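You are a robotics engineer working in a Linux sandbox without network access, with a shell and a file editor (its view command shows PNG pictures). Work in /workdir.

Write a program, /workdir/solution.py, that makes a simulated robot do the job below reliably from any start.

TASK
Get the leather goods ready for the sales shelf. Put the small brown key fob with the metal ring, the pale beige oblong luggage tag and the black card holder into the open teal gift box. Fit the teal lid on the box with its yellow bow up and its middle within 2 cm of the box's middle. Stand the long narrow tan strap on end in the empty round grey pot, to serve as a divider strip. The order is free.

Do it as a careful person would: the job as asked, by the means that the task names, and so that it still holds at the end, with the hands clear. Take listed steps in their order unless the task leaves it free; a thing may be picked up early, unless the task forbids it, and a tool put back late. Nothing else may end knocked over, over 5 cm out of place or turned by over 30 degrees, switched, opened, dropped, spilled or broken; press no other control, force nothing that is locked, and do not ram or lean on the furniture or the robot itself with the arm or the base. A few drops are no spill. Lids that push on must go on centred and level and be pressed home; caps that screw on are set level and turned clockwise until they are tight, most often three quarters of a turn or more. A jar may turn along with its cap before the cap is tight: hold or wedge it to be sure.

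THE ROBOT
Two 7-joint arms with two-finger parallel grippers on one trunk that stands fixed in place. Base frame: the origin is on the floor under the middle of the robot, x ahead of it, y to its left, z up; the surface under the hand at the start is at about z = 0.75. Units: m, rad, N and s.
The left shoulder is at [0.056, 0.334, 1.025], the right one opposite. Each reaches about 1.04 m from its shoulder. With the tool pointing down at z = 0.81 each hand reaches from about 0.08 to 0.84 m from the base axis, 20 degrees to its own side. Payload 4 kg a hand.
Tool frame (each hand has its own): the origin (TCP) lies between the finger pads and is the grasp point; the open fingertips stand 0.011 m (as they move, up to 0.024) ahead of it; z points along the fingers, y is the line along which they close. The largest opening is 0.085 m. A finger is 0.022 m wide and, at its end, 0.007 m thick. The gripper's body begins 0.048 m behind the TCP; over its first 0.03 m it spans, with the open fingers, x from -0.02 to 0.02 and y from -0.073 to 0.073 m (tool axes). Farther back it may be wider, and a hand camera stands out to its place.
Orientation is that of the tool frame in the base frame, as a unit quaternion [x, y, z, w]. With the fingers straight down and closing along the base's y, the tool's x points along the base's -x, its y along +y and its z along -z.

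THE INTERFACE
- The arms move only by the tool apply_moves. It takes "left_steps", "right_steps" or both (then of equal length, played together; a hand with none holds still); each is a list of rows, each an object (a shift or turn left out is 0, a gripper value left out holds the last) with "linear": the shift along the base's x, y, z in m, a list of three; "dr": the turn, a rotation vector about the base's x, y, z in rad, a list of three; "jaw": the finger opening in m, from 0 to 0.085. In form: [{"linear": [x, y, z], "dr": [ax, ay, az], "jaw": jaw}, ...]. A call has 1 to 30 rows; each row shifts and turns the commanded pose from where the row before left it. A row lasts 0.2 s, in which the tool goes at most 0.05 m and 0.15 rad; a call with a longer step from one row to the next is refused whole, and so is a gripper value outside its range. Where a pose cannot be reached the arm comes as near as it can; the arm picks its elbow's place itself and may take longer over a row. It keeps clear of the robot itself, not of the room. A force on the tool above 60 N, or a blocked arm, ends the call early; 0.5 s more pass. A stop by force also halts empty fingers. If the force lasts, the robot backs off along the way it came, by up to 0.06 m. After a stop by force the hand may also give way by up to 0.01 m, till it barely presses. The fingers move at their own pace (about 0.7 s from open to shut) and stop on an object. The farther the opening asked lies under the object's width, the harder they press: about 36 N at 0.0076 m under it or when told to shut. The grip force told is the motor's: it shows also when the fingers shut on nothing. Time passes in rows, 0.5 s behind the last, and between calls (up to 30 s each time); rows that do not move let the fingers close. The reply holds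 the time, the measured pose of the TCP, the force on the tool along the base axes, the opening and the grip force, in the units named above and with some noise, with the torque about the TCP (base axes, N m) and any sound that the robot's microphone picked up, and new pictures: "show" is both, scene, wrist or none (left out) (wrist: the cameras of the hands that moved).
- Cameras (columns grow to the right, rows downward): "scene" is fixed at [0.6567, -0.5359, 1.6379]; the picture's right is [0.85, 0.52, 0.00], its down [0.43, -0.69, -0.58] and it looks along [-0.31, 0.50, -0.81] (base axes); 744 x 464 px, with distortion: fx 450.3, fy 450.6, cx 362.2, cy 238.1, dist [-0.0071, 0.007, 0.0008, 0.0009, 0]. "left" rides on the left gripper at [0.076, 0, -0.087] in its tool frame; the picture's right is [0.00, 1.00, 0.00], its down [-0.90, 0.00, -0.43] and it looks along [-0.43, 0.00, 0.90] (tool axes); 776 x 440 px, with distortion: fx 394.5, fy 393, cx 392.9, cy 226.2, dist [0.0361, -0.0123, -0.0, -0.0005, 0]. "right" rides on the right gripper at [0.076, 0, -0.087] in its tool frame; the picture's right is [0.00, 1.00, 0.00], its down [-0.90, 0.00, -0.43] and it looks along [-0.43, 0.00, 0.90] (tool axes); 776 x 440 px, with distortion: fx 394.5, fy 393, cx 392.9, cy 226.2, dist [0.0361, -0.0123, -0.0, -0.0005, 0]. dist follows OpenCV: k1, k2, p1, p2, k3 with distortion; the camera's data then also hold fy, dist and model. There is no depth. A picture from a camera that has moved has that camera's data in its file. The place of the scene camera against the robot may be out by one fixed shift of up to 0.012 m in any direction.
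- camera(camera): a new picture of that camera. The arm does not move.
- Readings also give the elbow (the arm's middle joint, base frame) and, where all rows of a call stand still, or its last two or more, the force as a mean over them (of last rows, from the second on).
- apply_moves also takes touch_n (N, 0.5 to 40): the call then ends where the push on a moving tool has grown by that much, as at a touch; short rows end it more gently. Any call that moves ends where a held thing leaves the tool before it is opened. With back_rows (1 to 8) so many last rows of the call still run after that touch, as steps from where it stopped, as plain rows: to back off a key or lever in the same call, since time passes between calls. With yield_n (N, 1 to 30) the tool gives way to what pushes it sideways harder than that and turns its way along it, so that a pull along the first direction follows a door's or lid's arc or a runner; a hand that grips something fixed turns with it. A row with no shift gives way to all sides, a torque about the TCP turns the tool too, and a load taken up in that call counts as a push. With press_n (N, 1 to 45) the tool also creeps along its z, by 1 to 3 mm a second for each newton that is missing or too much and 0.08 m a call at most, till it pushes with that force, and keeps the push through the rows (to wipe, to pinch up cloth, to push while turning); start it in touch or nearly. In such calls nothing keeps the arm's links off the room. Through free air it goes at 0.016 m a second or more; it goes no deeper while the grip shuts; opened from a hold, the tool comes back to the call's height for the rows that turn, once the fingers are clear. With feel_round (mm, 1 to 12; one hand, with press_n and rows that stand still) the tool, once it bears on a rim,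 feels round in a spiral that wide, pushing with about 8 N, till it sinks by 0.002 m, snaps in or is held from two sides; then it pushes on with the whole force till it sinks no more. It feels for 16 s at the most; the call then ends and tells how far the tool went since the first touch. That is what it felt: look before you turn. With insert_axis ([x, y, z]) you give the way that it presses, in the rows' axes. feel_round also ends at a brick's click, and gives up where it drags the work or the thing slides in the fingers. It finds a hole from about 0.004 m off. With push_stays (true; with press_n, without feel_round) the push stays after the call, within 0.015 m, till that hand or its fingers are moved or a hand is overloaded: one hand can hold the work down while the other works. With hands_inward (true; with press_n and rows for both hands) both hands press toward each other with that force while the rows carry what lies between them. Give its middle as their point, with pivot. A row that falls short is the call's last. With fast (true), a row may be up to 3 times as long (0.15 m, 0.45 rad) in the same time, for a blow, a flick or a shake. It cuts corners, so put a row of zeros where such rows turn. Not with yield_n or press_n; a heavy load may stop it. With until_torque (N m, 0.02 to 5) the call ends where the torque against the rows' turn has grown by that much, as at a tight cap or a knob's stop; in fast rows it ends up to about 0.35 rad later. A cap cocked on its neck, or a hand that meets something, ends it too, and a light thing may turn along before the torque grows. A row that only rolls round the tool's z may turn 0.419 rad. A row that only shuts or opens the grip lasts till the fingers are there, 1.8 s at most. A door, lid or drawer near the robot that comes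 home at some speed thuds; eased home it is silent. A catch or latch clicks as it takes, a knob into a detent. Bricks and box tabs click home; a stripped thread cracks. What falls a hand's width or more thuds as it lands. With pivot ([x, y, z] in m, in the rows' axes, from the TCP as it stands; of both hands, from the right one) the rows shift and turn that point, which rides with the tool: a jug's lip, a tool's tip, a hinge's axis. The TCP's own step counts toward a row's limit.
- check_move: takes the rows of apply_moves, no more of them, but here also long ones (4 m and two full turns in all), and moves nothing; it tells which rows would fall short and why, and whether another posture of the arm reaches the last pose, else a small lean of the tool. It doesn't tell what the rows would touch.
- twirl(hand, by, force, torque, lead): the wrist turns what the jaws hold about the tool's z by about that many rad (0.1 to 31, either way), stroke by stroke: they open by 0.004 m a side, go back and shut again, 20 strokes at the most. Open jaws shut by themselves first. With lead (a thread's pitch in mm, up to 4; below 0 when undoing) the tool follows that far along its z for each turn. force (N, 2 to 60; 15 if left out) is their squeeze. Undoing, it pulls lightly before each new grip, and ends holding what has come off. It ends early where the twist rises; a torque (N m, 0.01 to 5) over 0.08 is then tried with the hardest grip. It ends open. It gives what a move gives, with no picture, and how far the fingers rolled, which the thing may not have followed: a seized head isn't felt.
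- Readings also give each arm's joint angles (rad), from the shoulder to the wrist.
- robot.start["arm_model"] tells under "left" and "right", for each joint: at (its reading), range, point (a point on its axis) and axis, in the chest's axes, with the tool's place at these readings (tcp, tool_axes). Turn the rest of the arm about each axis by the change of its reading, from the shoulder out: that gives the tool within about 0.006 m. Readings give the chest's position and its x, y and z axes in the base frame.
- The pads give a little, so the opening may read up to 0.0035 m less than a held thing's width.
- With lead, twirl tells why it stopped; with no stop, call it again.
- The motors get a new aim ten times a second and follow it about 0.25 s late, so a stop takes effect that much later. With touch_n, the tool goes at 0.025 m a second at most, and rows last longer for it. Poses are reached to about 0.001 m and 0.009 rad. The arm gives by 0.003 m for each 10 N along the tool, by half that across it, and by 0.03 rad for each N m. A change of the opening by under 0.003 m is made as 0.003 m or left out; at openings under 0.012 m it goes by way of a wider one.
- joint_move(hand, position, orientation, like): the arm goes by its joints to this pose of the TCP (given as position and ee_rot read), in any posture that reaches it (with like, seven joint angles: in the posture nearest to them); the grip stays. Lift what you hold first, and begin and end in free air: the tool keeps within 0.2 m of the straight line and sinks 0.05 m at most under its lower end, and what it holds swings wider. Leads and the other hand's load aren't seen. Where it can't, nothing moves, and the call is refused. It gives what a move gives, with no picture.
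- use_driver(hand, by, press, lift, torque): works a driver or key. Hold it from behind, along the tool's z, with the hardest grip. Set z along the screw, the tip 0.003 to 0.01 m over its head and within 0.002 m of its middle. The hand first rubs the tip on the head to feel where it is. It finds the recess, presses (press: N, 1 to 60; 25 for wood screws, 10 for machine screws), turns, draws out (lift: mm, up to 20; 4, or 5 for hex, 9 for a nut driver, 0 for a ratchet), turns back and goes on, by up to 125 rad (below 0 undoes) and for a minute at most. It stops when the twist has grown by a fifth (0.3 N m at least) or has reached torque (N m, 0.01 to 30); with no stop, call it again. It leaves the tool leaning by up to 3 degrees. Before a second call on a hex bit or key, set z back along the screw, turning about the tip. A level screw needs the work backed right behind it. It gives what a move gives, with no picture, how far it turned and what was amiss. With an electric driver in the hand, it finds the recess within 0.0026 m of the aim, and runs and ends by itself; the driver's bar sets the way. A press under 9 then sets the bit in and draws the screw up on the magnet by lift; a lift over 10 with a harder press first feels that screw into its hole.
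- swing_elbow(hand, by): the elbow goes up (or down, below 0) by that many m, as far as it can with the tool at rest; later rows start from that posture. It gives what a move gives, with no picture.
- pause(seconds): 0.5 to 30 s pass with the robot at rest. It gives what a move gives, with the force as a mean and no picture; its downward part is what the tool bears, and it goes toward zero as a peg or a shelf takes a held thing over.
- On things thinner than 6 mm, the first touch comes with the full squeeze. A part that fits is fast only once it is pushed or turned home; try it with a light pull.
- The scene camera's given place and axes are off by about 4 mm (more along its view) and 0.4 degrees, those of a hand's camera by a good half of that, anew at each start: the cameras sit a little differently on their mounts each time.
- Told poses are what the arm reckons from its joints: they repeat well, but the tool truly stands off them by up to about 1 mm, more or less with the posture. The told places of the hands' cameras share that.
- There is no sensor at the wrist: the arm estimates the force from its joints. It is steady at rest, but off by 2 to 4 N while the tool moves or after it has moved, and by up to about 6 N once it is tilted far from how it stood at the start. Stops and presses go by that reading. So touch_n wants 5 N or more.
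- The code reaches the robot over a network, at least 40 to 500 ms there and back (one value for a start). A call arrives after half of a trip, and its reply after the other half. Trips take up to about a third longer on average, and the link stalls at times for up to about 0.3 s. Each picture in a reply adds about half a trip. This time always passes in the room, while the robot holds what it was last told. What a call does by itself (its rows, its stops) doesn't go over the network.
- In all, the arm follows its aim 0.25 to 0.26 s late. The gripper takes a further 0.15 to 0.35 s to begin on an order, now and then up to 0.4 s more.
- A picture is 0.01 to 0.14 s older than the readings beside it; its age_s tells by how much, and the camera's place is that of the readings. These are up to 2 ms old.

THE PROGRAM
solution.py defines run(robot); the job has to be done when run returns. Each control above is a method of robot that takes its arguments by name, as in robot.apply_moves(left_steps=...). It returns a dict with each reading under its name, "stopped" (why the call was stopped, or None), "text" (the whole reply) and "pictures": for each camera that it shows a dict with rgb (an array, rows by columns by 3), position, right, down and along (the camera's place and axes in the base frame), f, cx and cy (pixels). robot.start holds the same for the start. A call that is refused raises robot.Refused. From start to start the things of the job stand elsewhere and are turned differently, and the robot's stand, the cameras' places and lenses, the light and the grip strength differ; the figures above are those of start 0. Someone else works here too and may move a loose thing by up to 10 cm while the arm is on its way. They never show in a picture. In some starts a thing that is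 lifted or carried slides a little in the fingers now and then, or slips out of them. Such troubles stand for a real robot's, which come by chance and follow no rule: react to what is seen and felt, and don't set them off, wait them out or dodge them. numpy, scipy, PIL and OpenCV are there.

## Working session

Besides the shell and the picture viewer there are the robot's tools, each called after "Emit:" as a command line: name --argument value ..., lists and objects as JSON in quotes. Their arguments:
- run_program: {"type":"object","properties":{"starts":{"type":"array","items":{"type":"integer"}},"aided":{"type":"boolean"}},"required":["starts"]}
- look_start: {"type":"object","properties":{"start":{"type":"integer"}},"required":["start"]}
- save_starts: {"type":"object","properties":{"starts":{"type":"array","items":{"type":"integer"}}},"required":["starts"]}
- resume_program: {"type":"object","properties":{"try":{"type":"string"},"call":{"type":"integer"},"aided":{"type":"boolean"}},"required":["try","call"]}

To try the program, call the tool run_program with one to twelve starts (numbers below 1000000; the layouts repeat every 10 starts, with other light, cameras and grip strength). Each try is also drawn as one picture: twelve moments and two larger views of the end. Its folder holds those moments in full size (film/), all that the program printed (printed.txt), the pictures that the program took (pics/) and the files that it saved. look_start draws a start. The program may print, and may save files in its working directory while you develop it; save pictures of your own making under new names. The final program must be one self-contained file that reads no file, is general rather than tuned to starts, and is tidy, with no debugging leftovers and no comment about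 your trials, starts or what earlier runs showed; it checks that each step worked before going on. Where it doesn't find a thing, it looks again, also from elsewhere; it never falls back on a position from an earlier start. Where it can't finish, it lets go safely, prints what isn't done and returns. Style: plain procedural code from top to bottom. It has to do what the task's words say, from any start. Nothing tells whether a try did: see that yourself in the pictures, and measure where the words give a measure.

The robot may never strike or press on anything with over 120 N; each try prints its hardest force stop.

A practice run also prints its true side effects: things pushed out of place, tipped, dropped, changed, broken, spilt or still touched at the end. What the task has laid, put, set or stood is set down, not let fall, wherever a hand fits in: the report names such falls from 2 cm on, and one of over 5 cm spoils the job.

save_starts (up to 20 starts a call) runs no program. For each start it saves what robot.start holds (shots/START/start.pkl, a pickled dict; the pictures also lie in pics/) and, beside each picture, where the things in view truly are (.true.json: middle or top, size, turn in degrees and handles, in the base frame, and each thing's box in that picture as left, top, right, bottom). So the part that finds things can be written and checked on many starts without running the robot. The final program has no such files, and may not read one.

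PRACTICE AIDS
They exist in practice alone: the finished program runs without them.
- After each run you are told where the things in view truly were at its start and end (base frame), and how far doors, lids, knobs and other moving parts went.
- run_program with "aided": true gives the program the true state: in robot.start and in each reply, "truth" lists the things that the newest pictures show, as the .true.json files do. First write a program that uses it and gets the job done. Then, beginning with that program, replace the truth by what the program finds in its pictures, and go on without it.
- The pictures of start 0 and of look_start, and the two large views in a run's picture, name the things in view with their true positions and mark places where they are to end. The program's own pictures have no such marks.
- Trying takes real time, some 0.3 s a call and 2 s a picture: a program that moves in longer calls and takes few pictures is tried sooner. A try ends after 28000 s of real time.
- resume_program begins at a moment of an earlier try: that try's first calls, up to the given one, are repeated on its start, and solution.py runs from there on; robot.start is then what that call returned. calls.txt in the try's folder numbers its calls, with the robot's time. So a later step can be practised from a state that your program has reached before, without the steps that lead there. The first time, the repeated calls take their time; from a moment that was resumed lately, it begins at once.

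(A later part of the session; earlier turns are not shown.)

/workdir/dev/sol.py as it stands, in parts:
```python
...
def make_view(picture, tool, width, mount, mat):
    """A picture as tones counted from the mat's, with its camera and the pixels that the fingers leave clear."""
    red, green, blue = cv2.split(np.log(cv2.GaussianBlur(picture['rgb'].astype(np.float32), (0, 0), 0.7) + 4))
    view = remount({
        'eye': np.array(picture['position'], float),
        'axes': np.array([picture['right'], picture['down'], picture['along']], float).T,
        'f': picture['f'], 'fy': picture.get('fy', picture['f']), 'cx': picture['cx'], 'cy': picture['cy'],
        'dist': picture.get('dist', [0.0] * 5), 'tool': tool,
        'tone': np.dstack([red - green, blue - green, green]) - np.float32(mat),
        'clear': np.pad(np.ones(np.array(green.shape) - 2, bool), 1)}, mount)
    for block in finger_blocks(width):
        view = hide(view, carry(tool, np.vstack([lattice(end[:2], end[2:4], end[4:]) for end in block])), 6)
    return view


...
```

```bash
    tilt = np.pi / 2 - lean - np.arctan2(foot[2] - head[2], head[0] - foot[0])
    shoulder = np.array([0.056, SIDE[hand] * 0.334, 1.025])
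    for yaw in SIDE[hand] * np.arange(0.8, 4.75, 0.26):
        axes = stance_pose(np.r_[0, 0, 0, yaw, tilt, 0])[:3, :3]
        stance = np.r_[pot[:3, 3] - heading(yaw) * 0.006 + UP * (FLOOR + 0.002) - axes @ foot, yaw, tilt, 0]
        placed = carry(stance_pose(stance), points)
        free = room(job, placed, ['strap', 'pot'])
        stretch = np.linalg.norm(stance[:3] - 0.31 * axes[:, 2] - shoulder)
        if free > 0.008:
            found.append((3 * abs(stretch - 0.48) + 0.1 * abs(abs(yaw) - 2.6) - 20 * free + risk(job, placed), stance))
    return [stance for _, stance in sorted(found, key=lambda entry: entry[0])]


# ---------------------------------------------------------------- taking and putting

def lower(job, hand, stance, beyond):
    """Go straight down to the stance and at most so far beyond it, until the hand feels a touch.
    Returns how far above the stance it stopped."""
    start = at_height(job['aim'][hand], stance[2] + 0.012)
    if job['aim'][hand][2] <= start[2] or move(job, hand, start, step=0.005, touch=7):
        move(job, hand, at_height(start, stance[2] - beyond), step=0.002, touch=5)
    return tool_pose(job, hand)[2, 3] - stance[2]


def make_room(job, hand, name):
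    """Slide a flat piece away from what stands too near it, with the shut fingertips pressed on its middle."""
    for _, stance, shift in slides(job, hand, name)[:8]:
        if in_reach(job, hand, [at_height(stance, CLEAR), stance, shifted(stance, shift)]):
            if travel(job, hand, at_height(stance, CLEAR), 0.0) and lower(job, hand, stance, 0.008) < 0.01:
                pressing = shifted(job['aim'][hand], -0.0025 * UP)
                move(job, hand, pressing)
                move(job, hand, shifted(pressing, shift), step=0.005)
                job['where'][name] = pose_of(shift) @ job['where'][name]
            rise(job, hand)
            return


def in_fingers(view, name, held):
    """The held thing's pose in the tool frame as the view shows it, or None if it has shifted far."""
    pose, quality, _ = fit_thing(view, name, view['tool'] @ held, HELD, (0.005, 0.003, 0.0015))
    now = np.linalg.inv(view['tool']) @ pose
    change = np.linalg.inv(held) @ now
    steady = np.linalg.norm(change[:3, 3]) < 0.005 and Rotation.from_matrix(change[:3, :3]).magnitude() < 0.1
    return now if quality > 0.45 and steady else None


def take(job, name):
    """Grip the thing and lift it. Returns the hand that has it and its pose in that tool's frame, or None."""
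    if name not in job['where'] and not search(job, name):
        return None
    grip, pose = GRIPS[name], job['where'][name]
    hand = 'left' if pose[1, 3] > (0.15 if name in ('strap', 'lid') else 0.03) else 'right'
    stance = choose_grasp(job, hand, name)
    if not look_over(job, hand, name, 0.0 if stance is None else stance[3]):
        search(job, name)
        return None
    if np.linalg.norm(job['where'][name][:3, 3] - pose[:3, 3]) > 0.03:
        return None
    stance = choose_grasp(job, hand, name)
    if stance is None:
        make_room(job, hand, name)
        return None
    if not move(job, hand, at_height(stance, CLEAR - 0.03), grip['open']) or lower(job, hand, stance, 0.006) > 0.009:
        job['blocked'].append(stance)
        rise(job, hand)
        return None

    view = look(job, hand)
    pose, quality, _ = fit_thing(view, name, job['where'][name], reaches=(0.005, 0.003, 0.0015))
    off = (np.linalg.inv(job['where'][name]) @ pose)[:2, 3]
    if quality < 0.45 or abs(off).max() > 0.004:
        rise(job, hand)
        return None
    advance = (fingertip(grip['width']) - fingertip(grip['open'])) * np.cos(stance[4])
    move(job, hand, shifted(job['aim'][hand], UP * (advance + (0.001 if grip['z'] else -0.0005))))
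    set_jaw(job, hand, 0.0)
    held = np.linalg.inv(tool_pose(job, hand)) @ pose
    held[1, 3] = 0
    job['loads'][hand] = name, job['aim'][hand]
    if holds(job, hand, name) and move(job, hand, shifted(job['aim'][hand], 0.02 * UP), step=0.007):
        rise(job, hand)
    if holds(job, hand, name):
        return hand, held
    put_back(job, hand)
    return None


def let_go(job, hand, width):
    """Open the fingers so far and lift the hand clear."""
    set_jaw(job, hand, width)
    rise(job, hand)
    job['loads'].pop(hand, None)


def put_back(job, hand):
    """Set down what the hand still has where it was taken from."""
    name, stance = job['loads'][hand]
    if job['reading'][hand + '_grasp_force'] > 8 and opening(job, hand) > 0.002:
        if np.linalg.norm(job['aim'][hand][:2] - stance[:2]) > 0.002:
            travel(job, hand, at_height(stance, max(CLEAR, job['aim'][hand][2])))
        lower(job, hand, stance, 0.004)
    let_go(job, hand, max(GRIPS[name]['open'], min(0.085, opening(job, hand) + 0.01)))


def look_past_load(job, hand, held, target, stance, least_visible):
    """From the stance, measure how the load lies in the fingers and where the target stands; if the target has gone,
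    let the other hand find it. Returns the load's pose (None if it has slipped) and whether the target is in place."""
    name = job['loads'][hand][0]
    travel(job, hand, stance)
    view = look(job, hand)
    held = in_fingers(view, name, held) if holds(job, hand, name) else None
    if held is None:
        return None, False
    view, before = hide(view, carry(view['tool'] @ held, THINGS[name]['body']), 3), job['where'][target]
    pose, quality, visible = fit_thing(view, target, before)
    if quality > 0.6 and visible > least_visible:
        job['where'][target] = pose
    elif not notice(job, view, target, 0.4):
        if not search(job, target, [other for other in SIDE if other != hand]):
            job['where'][target] = before
        return held, False
    return held, np.linalg.norm(job['where'][target][:3, 3] - before[:3, 3]) < 0.01


def over_box(job, pose):
    return abs((np.linalg.inv(job['where']['box']) @ pose)[:2, 3]).max() < 0.05


def pack(job, name):
    """One attempt to lay a piece into the box. True if it is in there."""
    taken = take(job, name)
    if taken is None:
        return False
    hand, held = taken
    for _ in range(5):
        held, ready = look_past_load(job, hand, held, 'box', at_height(box_entry(job, hand, name, held), CLEAR), 0.25)
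        if held is None:
            break
        stance = box_entry(job, hand, name, held)
        if not ready or not move(job, hand, at_height(stance, TABLE + 0.15)):
            continue
        above = lower(job, hand, shifted(stance, 0.01 * UP), 0.014)
        if not holds(job, hand, name):
            break
        if above < 0.012:
            released = tool_pose(job, hand) @ held
            let_go(job, hand, GRIPS[name]['width'] + 0.007)
            job['where'][name] = released
            if not notice(job, look(job, hand), 'box', 0.5):
                search(job, 'box')
            return 'box' in job['where'] and over_box(job, released)
        rise(job, hand)
    put_back(job, hand)
    return False


def lid_stance(job, hand, held, z, offset=(0, 0)):
    """The stance that holds the lid level and square over the box, with its lower edge at the height z."""
    box = job['where']['box']
    stances = [stance_of(hand, flat_pose(np.r_[carry(box, [*offset, 0])[:2], z], yaw_of(box) + quarter * np.pi / 2)
                         @ np.linalg.inv(held)) for quarter in range(4)]
    return min(stances, key=lambda stance: abs(stance[3] - SIDE[hand] * 0.5))


def close_box(job):
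    """One attempt to fit the lid. True if it sits on the box."""
    taken = take(job, 'lid')
    if taken is None:
        return False
    hand, held = taken
    rim = TABLE + THINGS['box']['height']
    offsets = [(0, 0), (0, 0), (0.001, 0.001), (-0.001, -0.001), (0.001, -0.001), (-0.001, 0.001)]
    for _ in range(9):
        stance = lid_stance(job, hand, held, rim + 0.09)
        held, ready = look_past_load(job, hand, held, 'box', shifted(stance, heading(stance[3]) * 0.012), 0.15)
        if held is None or not offsets:
            break
        if not ready:
            continue
        stance = lid_stance(job, hand, held, rim + 0.004, offsets.pop(0))
        if not (move(job, hand, at_height(stance, stance[2] + 0.025))
                and move(job, hand, stance, step=0.005, touch=6)):
            continue
        job['reading'] = job['robot'].pause(seconds=0.5)
        move(job, hand, shifted(stance, (stance[:3] - tool_pose(job, hand)[:3, 3]) * [1, 1, 0]))
        seat = stance[2] - 0.004 - LID_DEPTH
        move(job, hand, at_height(job['aim'][hand], seat - 0.006), step=0.002, touch=5)
        if not holds(job, hand, 'lid'):
            break
        if job['reading']['stopped'] and abs(tool_pose(job, hand)[2, 3] - seat) < 0.005:
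            move(job, hand, shifted(job['aim'][hand], -0.004 * UP), step=0.002)
            move(job, hand, shifted(job['aim'][hand], 0.004 * UP), step=0.002)
            let_go(job, hand, GRIPS['lid']['open'])
            return lid_is_on(job, hand)
        rise(job, hand)
    put_back(job, hand)
    return False


def lid_is_on(job, hand):
    box = job['where']['box']
    travel(job, hand, np.r_[box[:2, 3], CLEAR + 0.03, job['aim'][hand][3], 0, 0], 0.085)
    pose, _ = best_sighting(look(job, hand), 'lid', around(box, 0.03), TABLE + THINGS['box']['height'] - LID_DEPTH)
    if pose is not None:
        job['where']['lid'] = pose
    return pose is not None and np.linalg.norm(pose[:2, 3] - box[:2, 3]) < 0.008


def stand_strap(job):
    """One attempt to stand the strap in the pot. True if it stands there."""
    taken = take(job, 'strap')
    if taken is None:
        return False
    hand, held = taken
    tried, high = [], TABLE + 0.28
    for _ in range(6):
        pot, yaw = job['where']['pot'], SIDE[hand] * 1.6
        lookout = np.r_[pot[:2, 3] + heading(yaw)[:2] * 0.03, high, yaw, 0, 0]
        held, ready = look_past_load(job, hand, held, 'pot', lookout, 0.5)
        if held is None:
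            break
        if not ready:
            continue
        stance = next((stance for stance in pot_entries(job, hand, held) if stance[3] not in tried and in_reach(
            job, hand, [at_height(stance, high), stance, shifted(stance, -0.03 * UP)])), None)
        if stance is None:
            break
        tried.append(stance[3])
        if move(job, hand, at_height(stance, high)) and move(job, hand, shifted(stance, 0.1 * UP)):
            move(job, hand, stance, step=0.005, touch=5)
        if not holds(job, hand, 'strap'):
            break
        if tool_pose(job, hand)[2, 3] < stance[2] + 0.008:
            let_go(job, hand, 0.06)
            rise(job, hand, high)
            return strap_stands(job, hand)
        rise(job, hand, high)
    put_back(job, hand)
    return False


def strap_stands(job, hand):
    """Whether the strap's colour shows in the pot's mouth, seen from above."""
    pot, yaw = job['where']['pot'], job['aim'][hand][3]
    travel(job, hand, np.r_[pot[:2, 3] - heading(yaw)[:2] * 0.03, TABLE + 0.26, yaw, 0, 0], 0.085)
    view = look(job, hand)
    mouth = project(view, carry(pot, patch(0.02, 0.02, THINGS['pot']['height'], 15, 15)))
    leather = mask_at(coloured(view, 'tan') | coloured(view, 'brown'), mouth).mean()
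    return leather > 0.05 and mask_at(coloured(view, 'slate'), mouth).mean() > 0.15


def attempt(job, name, needed, step):
    """Repeat a step of the job until it has worked, as long as the things that it needs can be found."""
    for _ in range(8):
        if not all(thing in job['where'] or search(job, thing) for thing in (needed, name)):
            return
        if step():
            job['done'].append(name)
            return


def run(robot):
    job = {'robot': robot, 'reading': robot.start, 'aim': {}, 'mount': {}, 'mat': {}, 'survey': [], 'where': {},
           'loads': {}, 'blocked': [], 'done': []}
    for hand in SIDE:
        job['aim'][hand] = stance_of(hand, tool_pose(job, hand))
    try:
        survey(job)
        for name in GOODS:
            attempt(job, name, 'box', lambda: pack(job, name))
        attempt(job, 'lid', 'box', lambda: close_box(job))
        attempt(job, 'strap', 'pot', lambda: stand_strap(job))
    except robot.Refused as refusal:
        print('The robot refused a move:', refusal)
    for hand in list(job['loads']):
        put_back(job, hand)
    for hand in SIDE:
        rise(job, hand)
    move_both(job, REST)
    left = [name for name in GOODS + ('lid', 'strap') if name not in job['done']]
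    print('Not done: ' + ', '.join(left) if left else 'The goods are in the closed box and the strap stands in the pot.')
EOF
cat > wrap.py <<'EOF'


# ================= development logging (not part of the final program)
import pickle as _pk, traceback as _tb
np.set_printoptions(precision=4, suppress=True, linewidth=200)
_L = {'log': open('log.txt', 'w'), 'shots': [], 'T': {}, 'depth': 0, 'job': None, 'n': 0}
_TN = {'key fob': 'leather key fob', 'luggage tag': 'leather luggage tag', 'strap': 'leather strap', 'card holder': 'plain card holder', 'lid': 'box lid', 'box': 'gift box', 'pot': 'brush pot'}
def _say(*a):
    j = _L['job']; print('%5.0f' % (j['reading']['t'] if j else 0), ' ' * _L['depth'], *a, file=_L['log'], flush=True)
def _f(v):
    if isinstance(v, np.ndarray) and v.shape == (4, 4):
        e = Rotation.from_matrix(v[:3, :3]).as_euler('ZYX', degrees=True); return 'P(%.4f %.4f %.4f|%.1f %.1f %.1f)' % (*v[:3, 3], *e)
    if isinstance(v, np.ndarray): return '[' + ' '.join('%.4g' % x for x in np.round(v.ravel()[:8], 4)) + ']'
    if isinstance(v, dict) or callable(v): return ''
    if isinstance(v, (tuple, list)): return '(' + ' '.join(_f(x) for x in v[:4]) + ')'
    if isinstance(v, (float, np.floating)): return '%.4g' % v
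    return str(v)
def _wrap(name, pre=False, when=lambda r: True):
    f = globals()[name]
    def g(*a, **k):
        if a and isinstance(a[0], dict) and 'robot' in a[0]: _L['job'] = a[0]
        if pre: _say('>', name, *[_f(x) for x in a]); _L['depth'] += 1
        try: r = f(*a, **k)
        finally: _L['depth'] -= pre
        if when(r): _say('<' if pre else '=', name, *([] if pre else [_f(x) for x in a]), '->', _f(r), *([(_L['job']['reading']['stopped'] or 'short')[:32], _f(_L['job']['aim'][a[1]])] if name == 'move' else []))
        return r
    globals()[name] = g
_snapshot = snapshot
def snapshot(job, hand):
    job['reading'] = job['robot'].pause(seconds=0.5); r = job['robot'].camera(camera=hand); pic = r['pictures'][hand]
    T = {n: t for n, m in _TN.items() for t in r.get('truth') or [] if t['name'] == m and 'centre' in t}
    p = dict(pic); p['png'] = cv2.imencode('.png', p.pop('rgb'))[1]
    _L['shots'].append({'pic': p, 'hand': hand, 'tool': tool_pose(job, hand), 'w': opening(job, hand), 'T': T, 'where': dict(job['where'])})
    ch = {n: t for n, t in T.items() if n not in _L['T'] or np.abs(np.subtract(t['centre'], _L['T'][n]['centre'])).max() > .0015 or abs(t['yaw'] - _L['T'][n]['yaw']) > 1.5 or t['tilt'] != _L['T'][n]['tilt']}
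    _L['T'].update(ch)
    _say('shot', len(_L['shots']) - 1, hand, _f(job['aim'][hand]), 'w', opening(job, hand), *['TRUE %s %s y%d t%d' % (n, t['centre'], t['yaw'], t['tilt']) for n, t in ch.items()])
    return pic, tool_pose(job, hand), opening(job, hand)
_fit = fit_thing
def fit_thing(view, name, pose, *a, **k):
    r = _fit(view, name, pose, *a, **k)
    if not _L.get('quiet'): _say('fit', name, _f(r))
    return r
_best = best_sighting
def best_sighting(*a, **k):
    _L['quiet'] = True; r = _best(*a, **k); _L['quiet'] = False
    if _L['job']['where'] and len(_L['shots']) > 10: _say('sight', a[1], _f(r))
    return r
for _n in ('survey', 'search', 'take', 'make_room', 'put_back', 'pack', 'close_box', 'stand_strap'): _wrap(_n, True)
for _n in ('lower', 'in_fingers', 'choose_grasp', 'lid_is_on', 'strap_stands', 'find_mount'): _wrap(_n)
_wrap('move', when=lambda r: not r); _wrap('in_reach', when=lambda r: not r); _wrap('holds', when=lambda r: not r)
_run = run
def run(robot):
    try: _run(robot)
    except Exception: _say(_tb.format_exc()); raise
    finally:
        j = _L['job']; _pk.dump({'shots': _L['shots'], 'mount': j['mount'], 'mat': j['mat'], 'where': j['where']}, open('shots.pkl', 'wb'))
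EOF
cat > t_mask.py <<'EOF'
from data9 import *
import sol as S
cal=lp('cal.pkl'); ims=[]
D=D9(25)
def show(v,rgb):
    im=rgb.copy(); im[~v['clear']]=(im[~v['clear']]*.6+[90,0,0]).astype(np.uint8); return im
k='gift box_lo_right'; v=S.make_view(D[k]['pic'],S.pose_of(*D[k]['pose']),D[k]['w'],cal[25,'right'][1],np.zeros(3)); ims.append(show(v,D[k]['pic']['rgb']))
k='B_left'; v=S.make_view(D[k]['pic'],S.pose_of(*D[k]['pose']),D[k]['w'],cal[25,'left'][1],np.zeros(3)); v=S.make_view(D[k]['pic'],S.pose_of(*D[k]['pose']),D[k]['w'],cal[25,'left'][1],S.mat_tone([v])); ims.append(show({'clear':S.bare_table(v)},D[k]['pic']['rgb']))
for f in ['010_start2/strap_held','010_start2/strap_done','008_start1/leather luggage tag_down','008_start1/plain card holder_turned']:
    d=lp('../runs/'+f+'.pkl'); h='left' if 'card' in f else 'right'; r=d['r']
    v=S.make_view(d['pic'],S.pose_of(r[h+'_position'],Rot.from_quat(r[h+'_ee_rot']).as_matrix()),r[h+'_gripper_width'],np.zeros(6),np.zeros(3)); ims.append(show(v,d['pic']['rgb']))
save('t1',grid(ims,2)); print(len(S.hand_points(.07)))
EOF
python t_mask.py
```

```text
1203
```

View /workdir/view/t1.png

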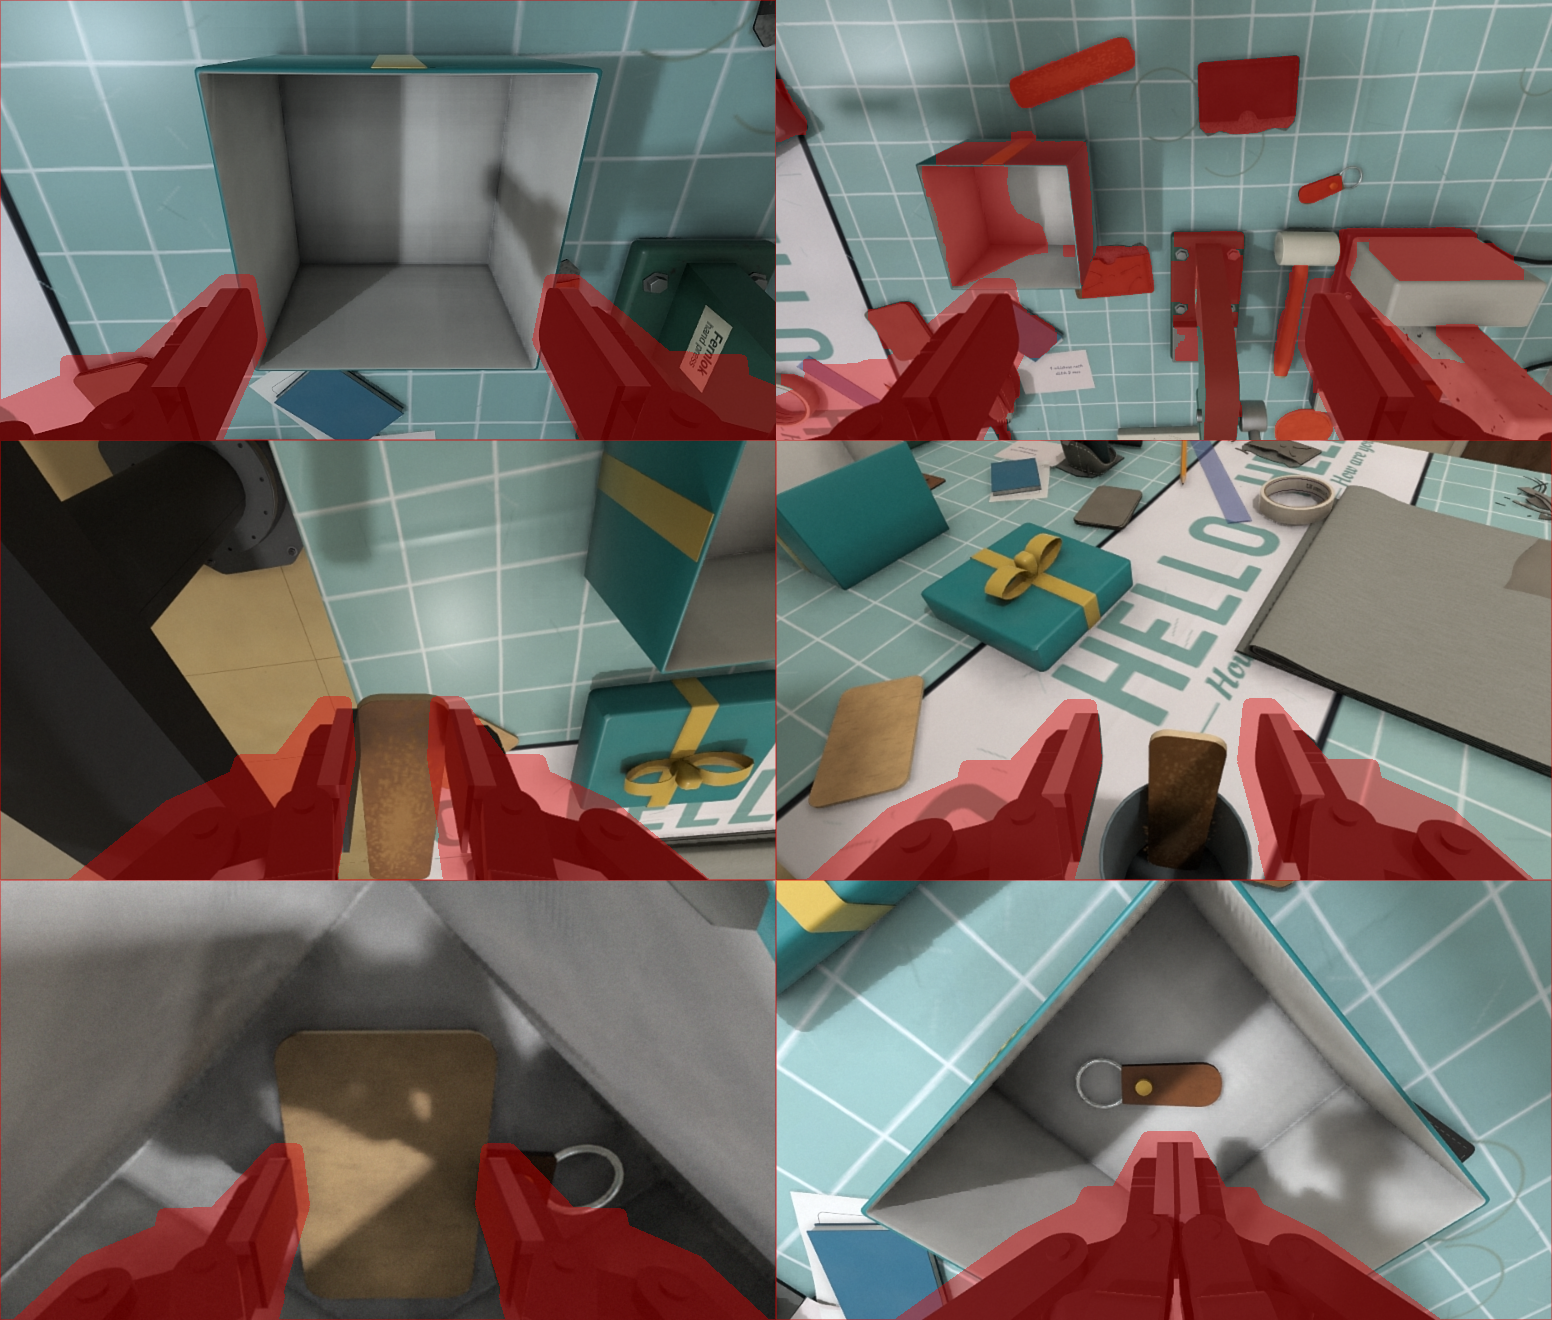

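```bash
cd /workdir/dev && sed -i 's/for end in block\])), 6)/for end in block])), 3)/' sol.py && cat sol.py wrap.py > ../solution.py && python -c "import ast;ast.parse(open('../solution.py').read())"
```

```text
(no output)
```

Emit:
run_program --starts '[2,5]' --aided true

```text
start 2: the program ran to its end; ended at 1155 s after 535 calls; force stops 0; side effects: none; picture: runs/012_start2/film.png
truly, at the start (base frame, m): leather key fob middle [0.387, 0.355, 0.753], turned 179.0 degrees; gift box top [0.59, 0.1, 0.754], turned 90.0 degrees; leather luggage tag middle [0.434, -0.137, 0.751], turned -45.0 degrees; plain card holder middle [0.523, 0.244, 0.753], turned -88.0 degrees; box lid middle [0.612, -0.141, 0.776], turned 179.0 degrees; gift box middle [0.59, 0.1, 0.798], turned 90.0 degrees; leather strap middle [0.402, 0.027, 0.751], turned -10.0 degrees; brush pot top [0.457, -0.386, 0.754], turned -147.0 degrees; brush pot middle [0.457, -0.386, 0.792], turned -147.0 degrees; brown whisker middle [0.688, 0.204, 0.756], turned -62.0 degrees; brown whisker middle [0.694, 0.155, 0.756], turned 74.0 degrees; brown nose middle [0.701, 0.181, 0.755], turned 96.0 degrees; brown cat holder middle [0.694, 0.18, 0.753], turned 96.0 degrees; rivet press ram middle [0.79, 0.3, 0.895], slid to -0.0 (shut 0.0, open 0.026); rivet press lever middle [0.828, 0.334, 1.039], turned to -0.0 degrees (shut 0.0, open 55.0); crooked brown whisker middle [0.709, 0.209, 0.756], turned 144.0 degrees
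truly, at the end (base frame, m): leather key fob middle [0.39, 0.344, 0.753], turned -170.0 degrees; box lid middle [0.59, 0.099, 0.847], turned -180.0 degrees; gift box middle [0.59, 0.099, 0.798], turned 90.0 degrees; leather strap middle [0.411, 0.022, 0.751], turned -19.0 degrees; brush pot top [0.457, -0.386, 0.754], turned -147.0 degrees; brush pot middle [0.457, -0.386, 0.792], turned -147.0 degrees
truly, parts that move: rivet press ram slides from 0 (shut) to 26 (open) mm: -0 at the start, -0 to -0 on the way, -0 at the end; rivet press lever turns from 0 (shut) to 55 (open) degrees: -0 at the start, -0 to -0 on the way, -0 at the end
Not done: key fob, lid, strap

start 5: the program ran to its end; ended at 749 s after 493 calls; force stops 0; side effects: none; picture: runs/012_start5/film.png
truly, at the start (base frame, m): leather key fob middle [0.528, 0.438, 0.753], turned -65.0 degrees; gift box top [0.54, 0.1, 0.754], turned 90.0 degrees; leather luggage tag middle [0.452, -0.377, 0.751], turned -155.0 degrees; plain card holder middle [0.431, 0.335, 0.753], turned -86.0 degrees; box lid middle [0.433, -0.219, 0.776], turned -154.0 degrees; gift box middle [0.54, 0.1, 0.798], turned 90.0 degrees; leather strap middle [0.408, 0.155, 0.751], turned 20.0 degrees; brush pot middle [0.537, -0.367, 0.792], turned -84.0 degrees; rivet press lever middle [0.778, 0.334, 1.039], turned to -0.0 degrees (shut 0.0, open 55.0); rivet press ram middle [0.74, 0.3, 0.895], slid to -0.0 (shut 0.0, open 0.026)
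truly, at the end (base frame, m): plain card holder middle [0.498, 0.236, 0.753], turned -149.0 degrees; box lid middle [0.54, 0.1, 0.847], turned -180.0 degrees; gift box middle [0.54, 0.1, 0.798], turned 90.0 degrees; leather strap middle [0.543, -0.347, 0.818], turned 165.0 degrees; brush pot middle [0.537, -0.367, 0.792], turned -84.0 degrees; rivet press lever middle [0.778, 0.334, 1.039], turned to -0.0 degrees (shut 0.0, open 55.0); rivet press ram middle [0.74, 0.3, 0.895], slid to -0.0 (shut 0.0, open 0.026)
truly, parts that move: rivet press lever turns from 0 (shut) to 55 (open) degrees: -0 at the start, -0 to -0 on the way, -0 at the end; rivet press ram slides from 0 (shut) to 26 (open) mm: -0 at the start, -0 to -0 on the way, -0 at the end; hot stamp ram slides from 0 (shut) to 26 (open) mm: -0 at the start, -0 to -0 on the way, -0 at the end
Not done: card holder, luggage tag, lid
```

```bash
cd /workdir/runs; wc -l 012_start*/log.txt; sed -n 1,125p 012_start2/log.txt | cut -c1-210
```

```text
  477 012_start2/log.txt
  560 012_start5/log.txt
 1037 total
    0  > survey 
    3   shot 0 left [0.36 0.25 1.17 0 0 0] w 0.0851 TRUE key fob [0.387, 0.355, 0.753] y179 t0 TRUE luggage tag [0.434, -0.137, 0.751] y-45 t0 TRUE strap [0.402, 0.027, 0.751] y-10 t0 TRUE card holder [0.523, 0
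    5   shot 1 right [0.36 -0.25 1.17 -0 0 0] w 0.0851
    9   shot 2 left [0.47 0.2 1.1 0 0 0] w 0.0851
   11   shot 3 right [0.47 -0.2 1.1 -0 0 0] w 0.0851
   19   shot 4 left [0.46 0.27 1.1 3.142 0 0] w 0.0851
   21   shot 5 right [0.46 -0.27 1.1 -3.142 0 0] w 0.0851
   25   shot 6 left [0.45 0.25 0.95 3.142 0 0] w 0.0851
   27   shot 7 right [0.45 -0.25 0.95 -3.142 0 0] w 0.0851
   34   shot 8 left [0.44 0.25 0.95 0 0 0] w 0.0851
   36   shot 9 right [0.44 -0.25 0.95 -0 0 0] w 0.0851
   39   = find_mount (   ) -> [-0.0006 0.0009 0.0021 0.0016 0.0049 0.0048]
   39   = find_mount (   ) -> [-0.0025 -0.0001 0.0022 0.0028 -0.0028 -0.0012]
   39  < survey -> None
   39  > pack  card holder
   39   > take  card holder
   39    = choose_grasp  left card holder -> [0.5128 0.245 0.7677 4.747 0 -0.035]
   57    shot 10 left [0.5134 0.245 0.99 4.747 0 0] w 0.0851
   57    sight box (P(0.5897 0.1029 0.7500|0.5 0.0 -0.0) 0.5829)
   57    sight lid (None 0)
   57    sight pot (None 0)
   57    sight card holder (P(0.5149 0.2455 0.7500|-87.9 -0.0 -0.0) 1)
   57    = choose_grasp  left card holder -> [0.5143 0.2454 0.7677 4.748 0 -0.035]
   71    = move  left [0.5143 0.2454 0.7617 4.748 0 -0.035] -> False stopped in row 10 (left hand): t [0.5143 0.2454 0.7668 4.748 0 -0.035]
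   71    = lower  left [0.5143 0.2454 0.7677 4.748 0 -0.035] 0.006 -> -0.0009455
   72    shot 11 left [0.5143 0.2454 0.7668 4.748 0 -0.035] w 0.0703
   72    fit card holder (P(0.5158 0.2461 0.7500|-88.0 0.0 -0.0) 0.6847 1)
   80   < take -> (left P(0.0028 0.0000 0.0195|-179.8 -0.1 178.0))
   88   shot 12 left [0.5931 0.1029 0.96 0.7549 0 0] w 0.0593 TRUE card holder [0.588, 0.107, 0.944] y44 t2
   88   fit card holder (P(0.5932 0.1014 0.9383|43.9 -0.5 -5.1) 0.8163 0.8687)
   88   = in_fingers  card holder P(0.0028 0.0000 0.0195|-179.8 -0.1 178.0) -> P(0.0006 0.0006 0.0220|179.6 0.2 174.8)
   88   fit box (P(0.5899 0.1016 0.7500|0.2 0.0 -0.0) 0.8171 0.5125)
   99   = move  left [0.5922 0.1006 0.7731 0.7689 0 0] -> False stopped in row 14 (left hand): t [0.5922 0.1006 0.7753 0.7689 0 0]
   99   = lower  left [0.5922 0.1006 0.7871 0.7689 0 0] 0.014 -> -0.0118
  104   shot 13 left [0.5922 0.1006 0.96 0.7689 0 0] w 0.0665 TRUE card holder [0.587, 0.104, 0.757] y44 t0
  104   sight box (P(0.5895 0.1017 0.7500|0.2 0.0 -0.0) 0.4875)
  104  < pack -> True
  104  > pack  luggage tag
  104   > take  luggage tag
  104    = choose_grasp  right luggage tag -> [0.4336 -0.1334 0.7657 0.7916 0 0]
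  112    shot 14 right [0.4336 -0.1334 0.99 0.7916 0 0] w 0.0851
  112    sight box (None 0)
  112    sight lid (P(0.6121 -0.1410 0.7500|-0.8 0.0 0.0) 0.8264)
  112    sight pot (None 0)
  112    sight luggage tag (P(0.4337 -0.1363 0.7500|45.0 -0.0 0.0) 0.9375)
  112    = choose_grasp  right luggage tag -> [0.4337 -0.1363 0.7657 0.7853 0 0]
  126    = move  right [0.4337 -0.1363 0.7597 0.7853 0 0] -> False stopped in row 10 (right hand):  [0.4337 -0.1363 0.7653 0.7853 0 0]
  126    = lower  right [0.4337 -0.1363 0.7657 0.7853 0 0] 0.006 -> -0.0004445
  127    shot 15 right [0.4337 -0.1363 0.7653 0.7853 0 0] w 0.0726
  127    fit luggage tag (P(0.4335 -0.1373 0.7506|45.0 0.0 -0.0) 1 1)
  135   < take -> (right P(0.0034 0.0000 0.0184|179.9 -0.1 179.9))
  140   shot 16 right [0.5895 0.1017 0.96 -0.7818 0 0] w 0.0597 TRUE luggage tag [0.589, 0.105, 0.942] y-134 t0
  140   fit luggage tag (P(0.5890 0.1058 0.9406|-44.2 -0.7 -0.8) 1 0.7656)
  140   = in_fingers  luggage tag P(0.0034 0.0000 0.0184|179.9 -0.1 179.9) -> P(0.0040 0.0005 0.0189|179.5 0.4 179.3)
  140   fit box (P(0.5903 0.1004 0.7500|-0.1 0.0 -0.0) 0.8862 0.6188)
  150   = move  right [0.5903 0.1004 0.7674 -0.7878 0 0] -> False stopped in row 11 (right hand):  [0.5903 0.1004 0.7797 -0.7878 0 0]
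  150   = lower  right [0.5903 0.1004 0.7814 -0.7878 0 0] 0.014 -> -0.001657
  156   shot 17 right [0.5903 0.1004 0.96 -0.7878 0 0] w 0.0665 TRUE luggage tag [0.59, 0.104, 0.761] y-135 t3
  156   sight box (P(0.5902 0.1008 0.7500|89.9 -0.0 0.0) 0.9535)
  156  < pack -> True
  156  > pack  key fob
  156   > take  key fob
  156    = choose_grasp  left key fob -> [0.3741 0.3559 0.7731 3.12 0 -0]
  168    shot 18 left [0.3741 0.3559 0.99 3.12 0 0] w 0.0851
  168    sight box (None 0)
  168    sight lid (None 0)
  168    sight pot (None 0)
  168    sight key fob (P(0.3742 0.3557 0.7500|-1.7 -0.0 -0.0) 0.8781)
  168    = choose_grasp  left key fob -> [0.3742 0.3557 0.7731 3.111 0 -0]
  180    = move  left [0.3742 0.3557 0.7671 3.111 0 0] -> False stopped in row 9 (left hand): th [0.3742 0.3557 0.7725 3.111 0 0]
  180    = lower  left [0.3742 0.3557 0.7731 3.111 0 -0] 0.006 -> -0.0006248
  181    shot 19 left [0.3742 0.3557 0.7725 3.111 0 0] w 0.0365
  181    fit key fob (P(0.3751 0.3557 0.7500|-1.7 0.0 -0.0) 0.8215 1)
  188   < take -> (left P(-0.0005 0.0000 0.0236|-0.2 -0.1 179.8))
  194   shot 20 left [0.5902 0.1008 0.96 0.7838 0 0] w 0.0224 TRUE key fob [0.583, 0.09, 0.94] y47 t0
  194   fit key fob (P(0.5936 0.1029 0.9279|-133.8 7.0 -0.3) 0.8788 0.3696)
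  194   = in_fingers  key fob P(-0.0005 0.0000 0.0236|-0.2 -0.1 179.8) -> None
  194   > put_back  left
  210    = move  left [0.3742 0.3557 0.7691 3.111 0 0] -> False stopped in row 8 (left hand): th [0.3742 0.3557 0.7735 3.111 0 0]
  210    = lower  left [0.3742 0.3557 0.7731 3.111 0 0] 0.004 -> 0.0004081
  214   < put_back -> None
  214  < pack -> False
  214  > pack  key fob
  214   > take  key fob
  214    = choose_grasp  left key fob -> [0.3742 0.3557 0.7731 3.111 0 -0]
  218    shot 21 left [0.3742 0.3557 0.99 3.111 0 0] w 0.0851 TRUE key fob [0.387, 0.353, 0.753] y180 t0
  218    sight box (None 0)
  218    sight lid (None 0)
  218    sight pot (None 0)
  218    sight key fob (P(0.3745 0.3540 0.7500|0.2 -0.0 -0.0) 0.8373)
  218    = choose_grasp  left key fob -> [0.3745 0.354 0.7731 3.144 0 -0]
  229    = move  left [0.3745 0.354 0.7671 3.144 0 0] -> False stopped in row 9 (left hand): th [0.3745 0.354 0.7725 3.144 0 0]
  229    = lower  left [0.3745 0.354 0.7731 3.144 0 -0] 0.006 -> -0.0006248
  231    shot 22 left [0.3745 0.354 0.7725 3.144 0 0] w 0.0357
  231    fit key fob (P(0.3754 0.3538 0.7500|-0.7 0.0 0.0) 0.8024 1)
  238   < take -> (left P(0.0004 0.0000 0.0237|1.1 0.0 179.9))
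  244   shot 23 left [0.5902 0.1008 0.96 0.7838 0 0] w 0.0224 TRUE key fob [0.583, 0.09, 0.939] y46 t1
  244   fit key fob (P(0.5942 0.1023 0.9282|-135.6 6.7 -0.2) 0.816 0.3043)
  244   = in_fingers  key fob P(0.0004 0.0000 0.0237|1.1 0.0 179.9) -> None
  244   > put_back  left
  260    = move  left [0.3745 0.354 0.7691 3.144 0 0] -> False stopped in row 8 (left hand): th [0.3745 0.354 0.7738 3.144 0 0]
  260    = lower  left [0.3745 0.354 0.7731 3.144 0 0] 0.004 -> 0.0007081
  265   < put_back -> None
  265  < pack -> False
  265  > pack  key fob
  265   > take  key fob
  265    = choose_grasp  left key fob -> [0.3745 0.354 0.7731 3.144 0 -0]
  268    shot 24 left [0.3745 0.354 0.99 3.144 0 0] w 0.0847 TRUE key fob [0.387, 0.352, 0.753] y-179 t0
  268    sight box (None 0)
  268    sight lid (None 0)
  268    sight pot (None 0)
  268    sight key fob (P(0.3750 0.3520 0.7500|-179.1 0.0 -0.0) 0.8373)
  268    = choose_grasp  left key fob -> [0.375 0.352 0.7731 3.157 0 0]
  280    = move  left [0.375 0.352 0.7671 3.157 0 0] -> False stopped in row 9 (left hand): th [0.375 0.352 0.7724 3.157 0 0]
  280    = lower  left [0.375 0.352 0.7731 3.157 0 0] 0.006 -> -0.0007248
  282    shot 25 left [0.375 0.352 0.7724 3.157 0 0] w 0.0365
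  282    fit key fob (P(0.3758 0.3520 0.7500|-178.9 -0.0 -0.0) 0.8024 1)
  289   < take -> (left P(0.0003 0.0000 0.0235|180.0 -0.1 -179.9))
  295   shot 26 left [0.5902 0.1008 0.96 0.7838 0 0] w 0.0224 TRUE key fob [0.583, 0.089, 0.94] y47 t0
  295   fit key fob (P(0.5939 0.1015 0.9287|46.5 -6.6 0.3) 0.8788 0.3261)
  295   = in_fingers  key fob P(0.0003 0.0000 0.0235|180.0 -0.1 -179.9) -> None
  295   > put_back  left
  311    = move  left [0.375 0.352 0.769 3.157 0 0] -> False stopped in row 8 (left hand): th [0.375 0.352 0.7737 3.157 0 0]
  311    = lower  left [0.375 0.352 0.773 3.157 0 0] 0.004 -> 0.0007081
  315   < put_back -> None
```

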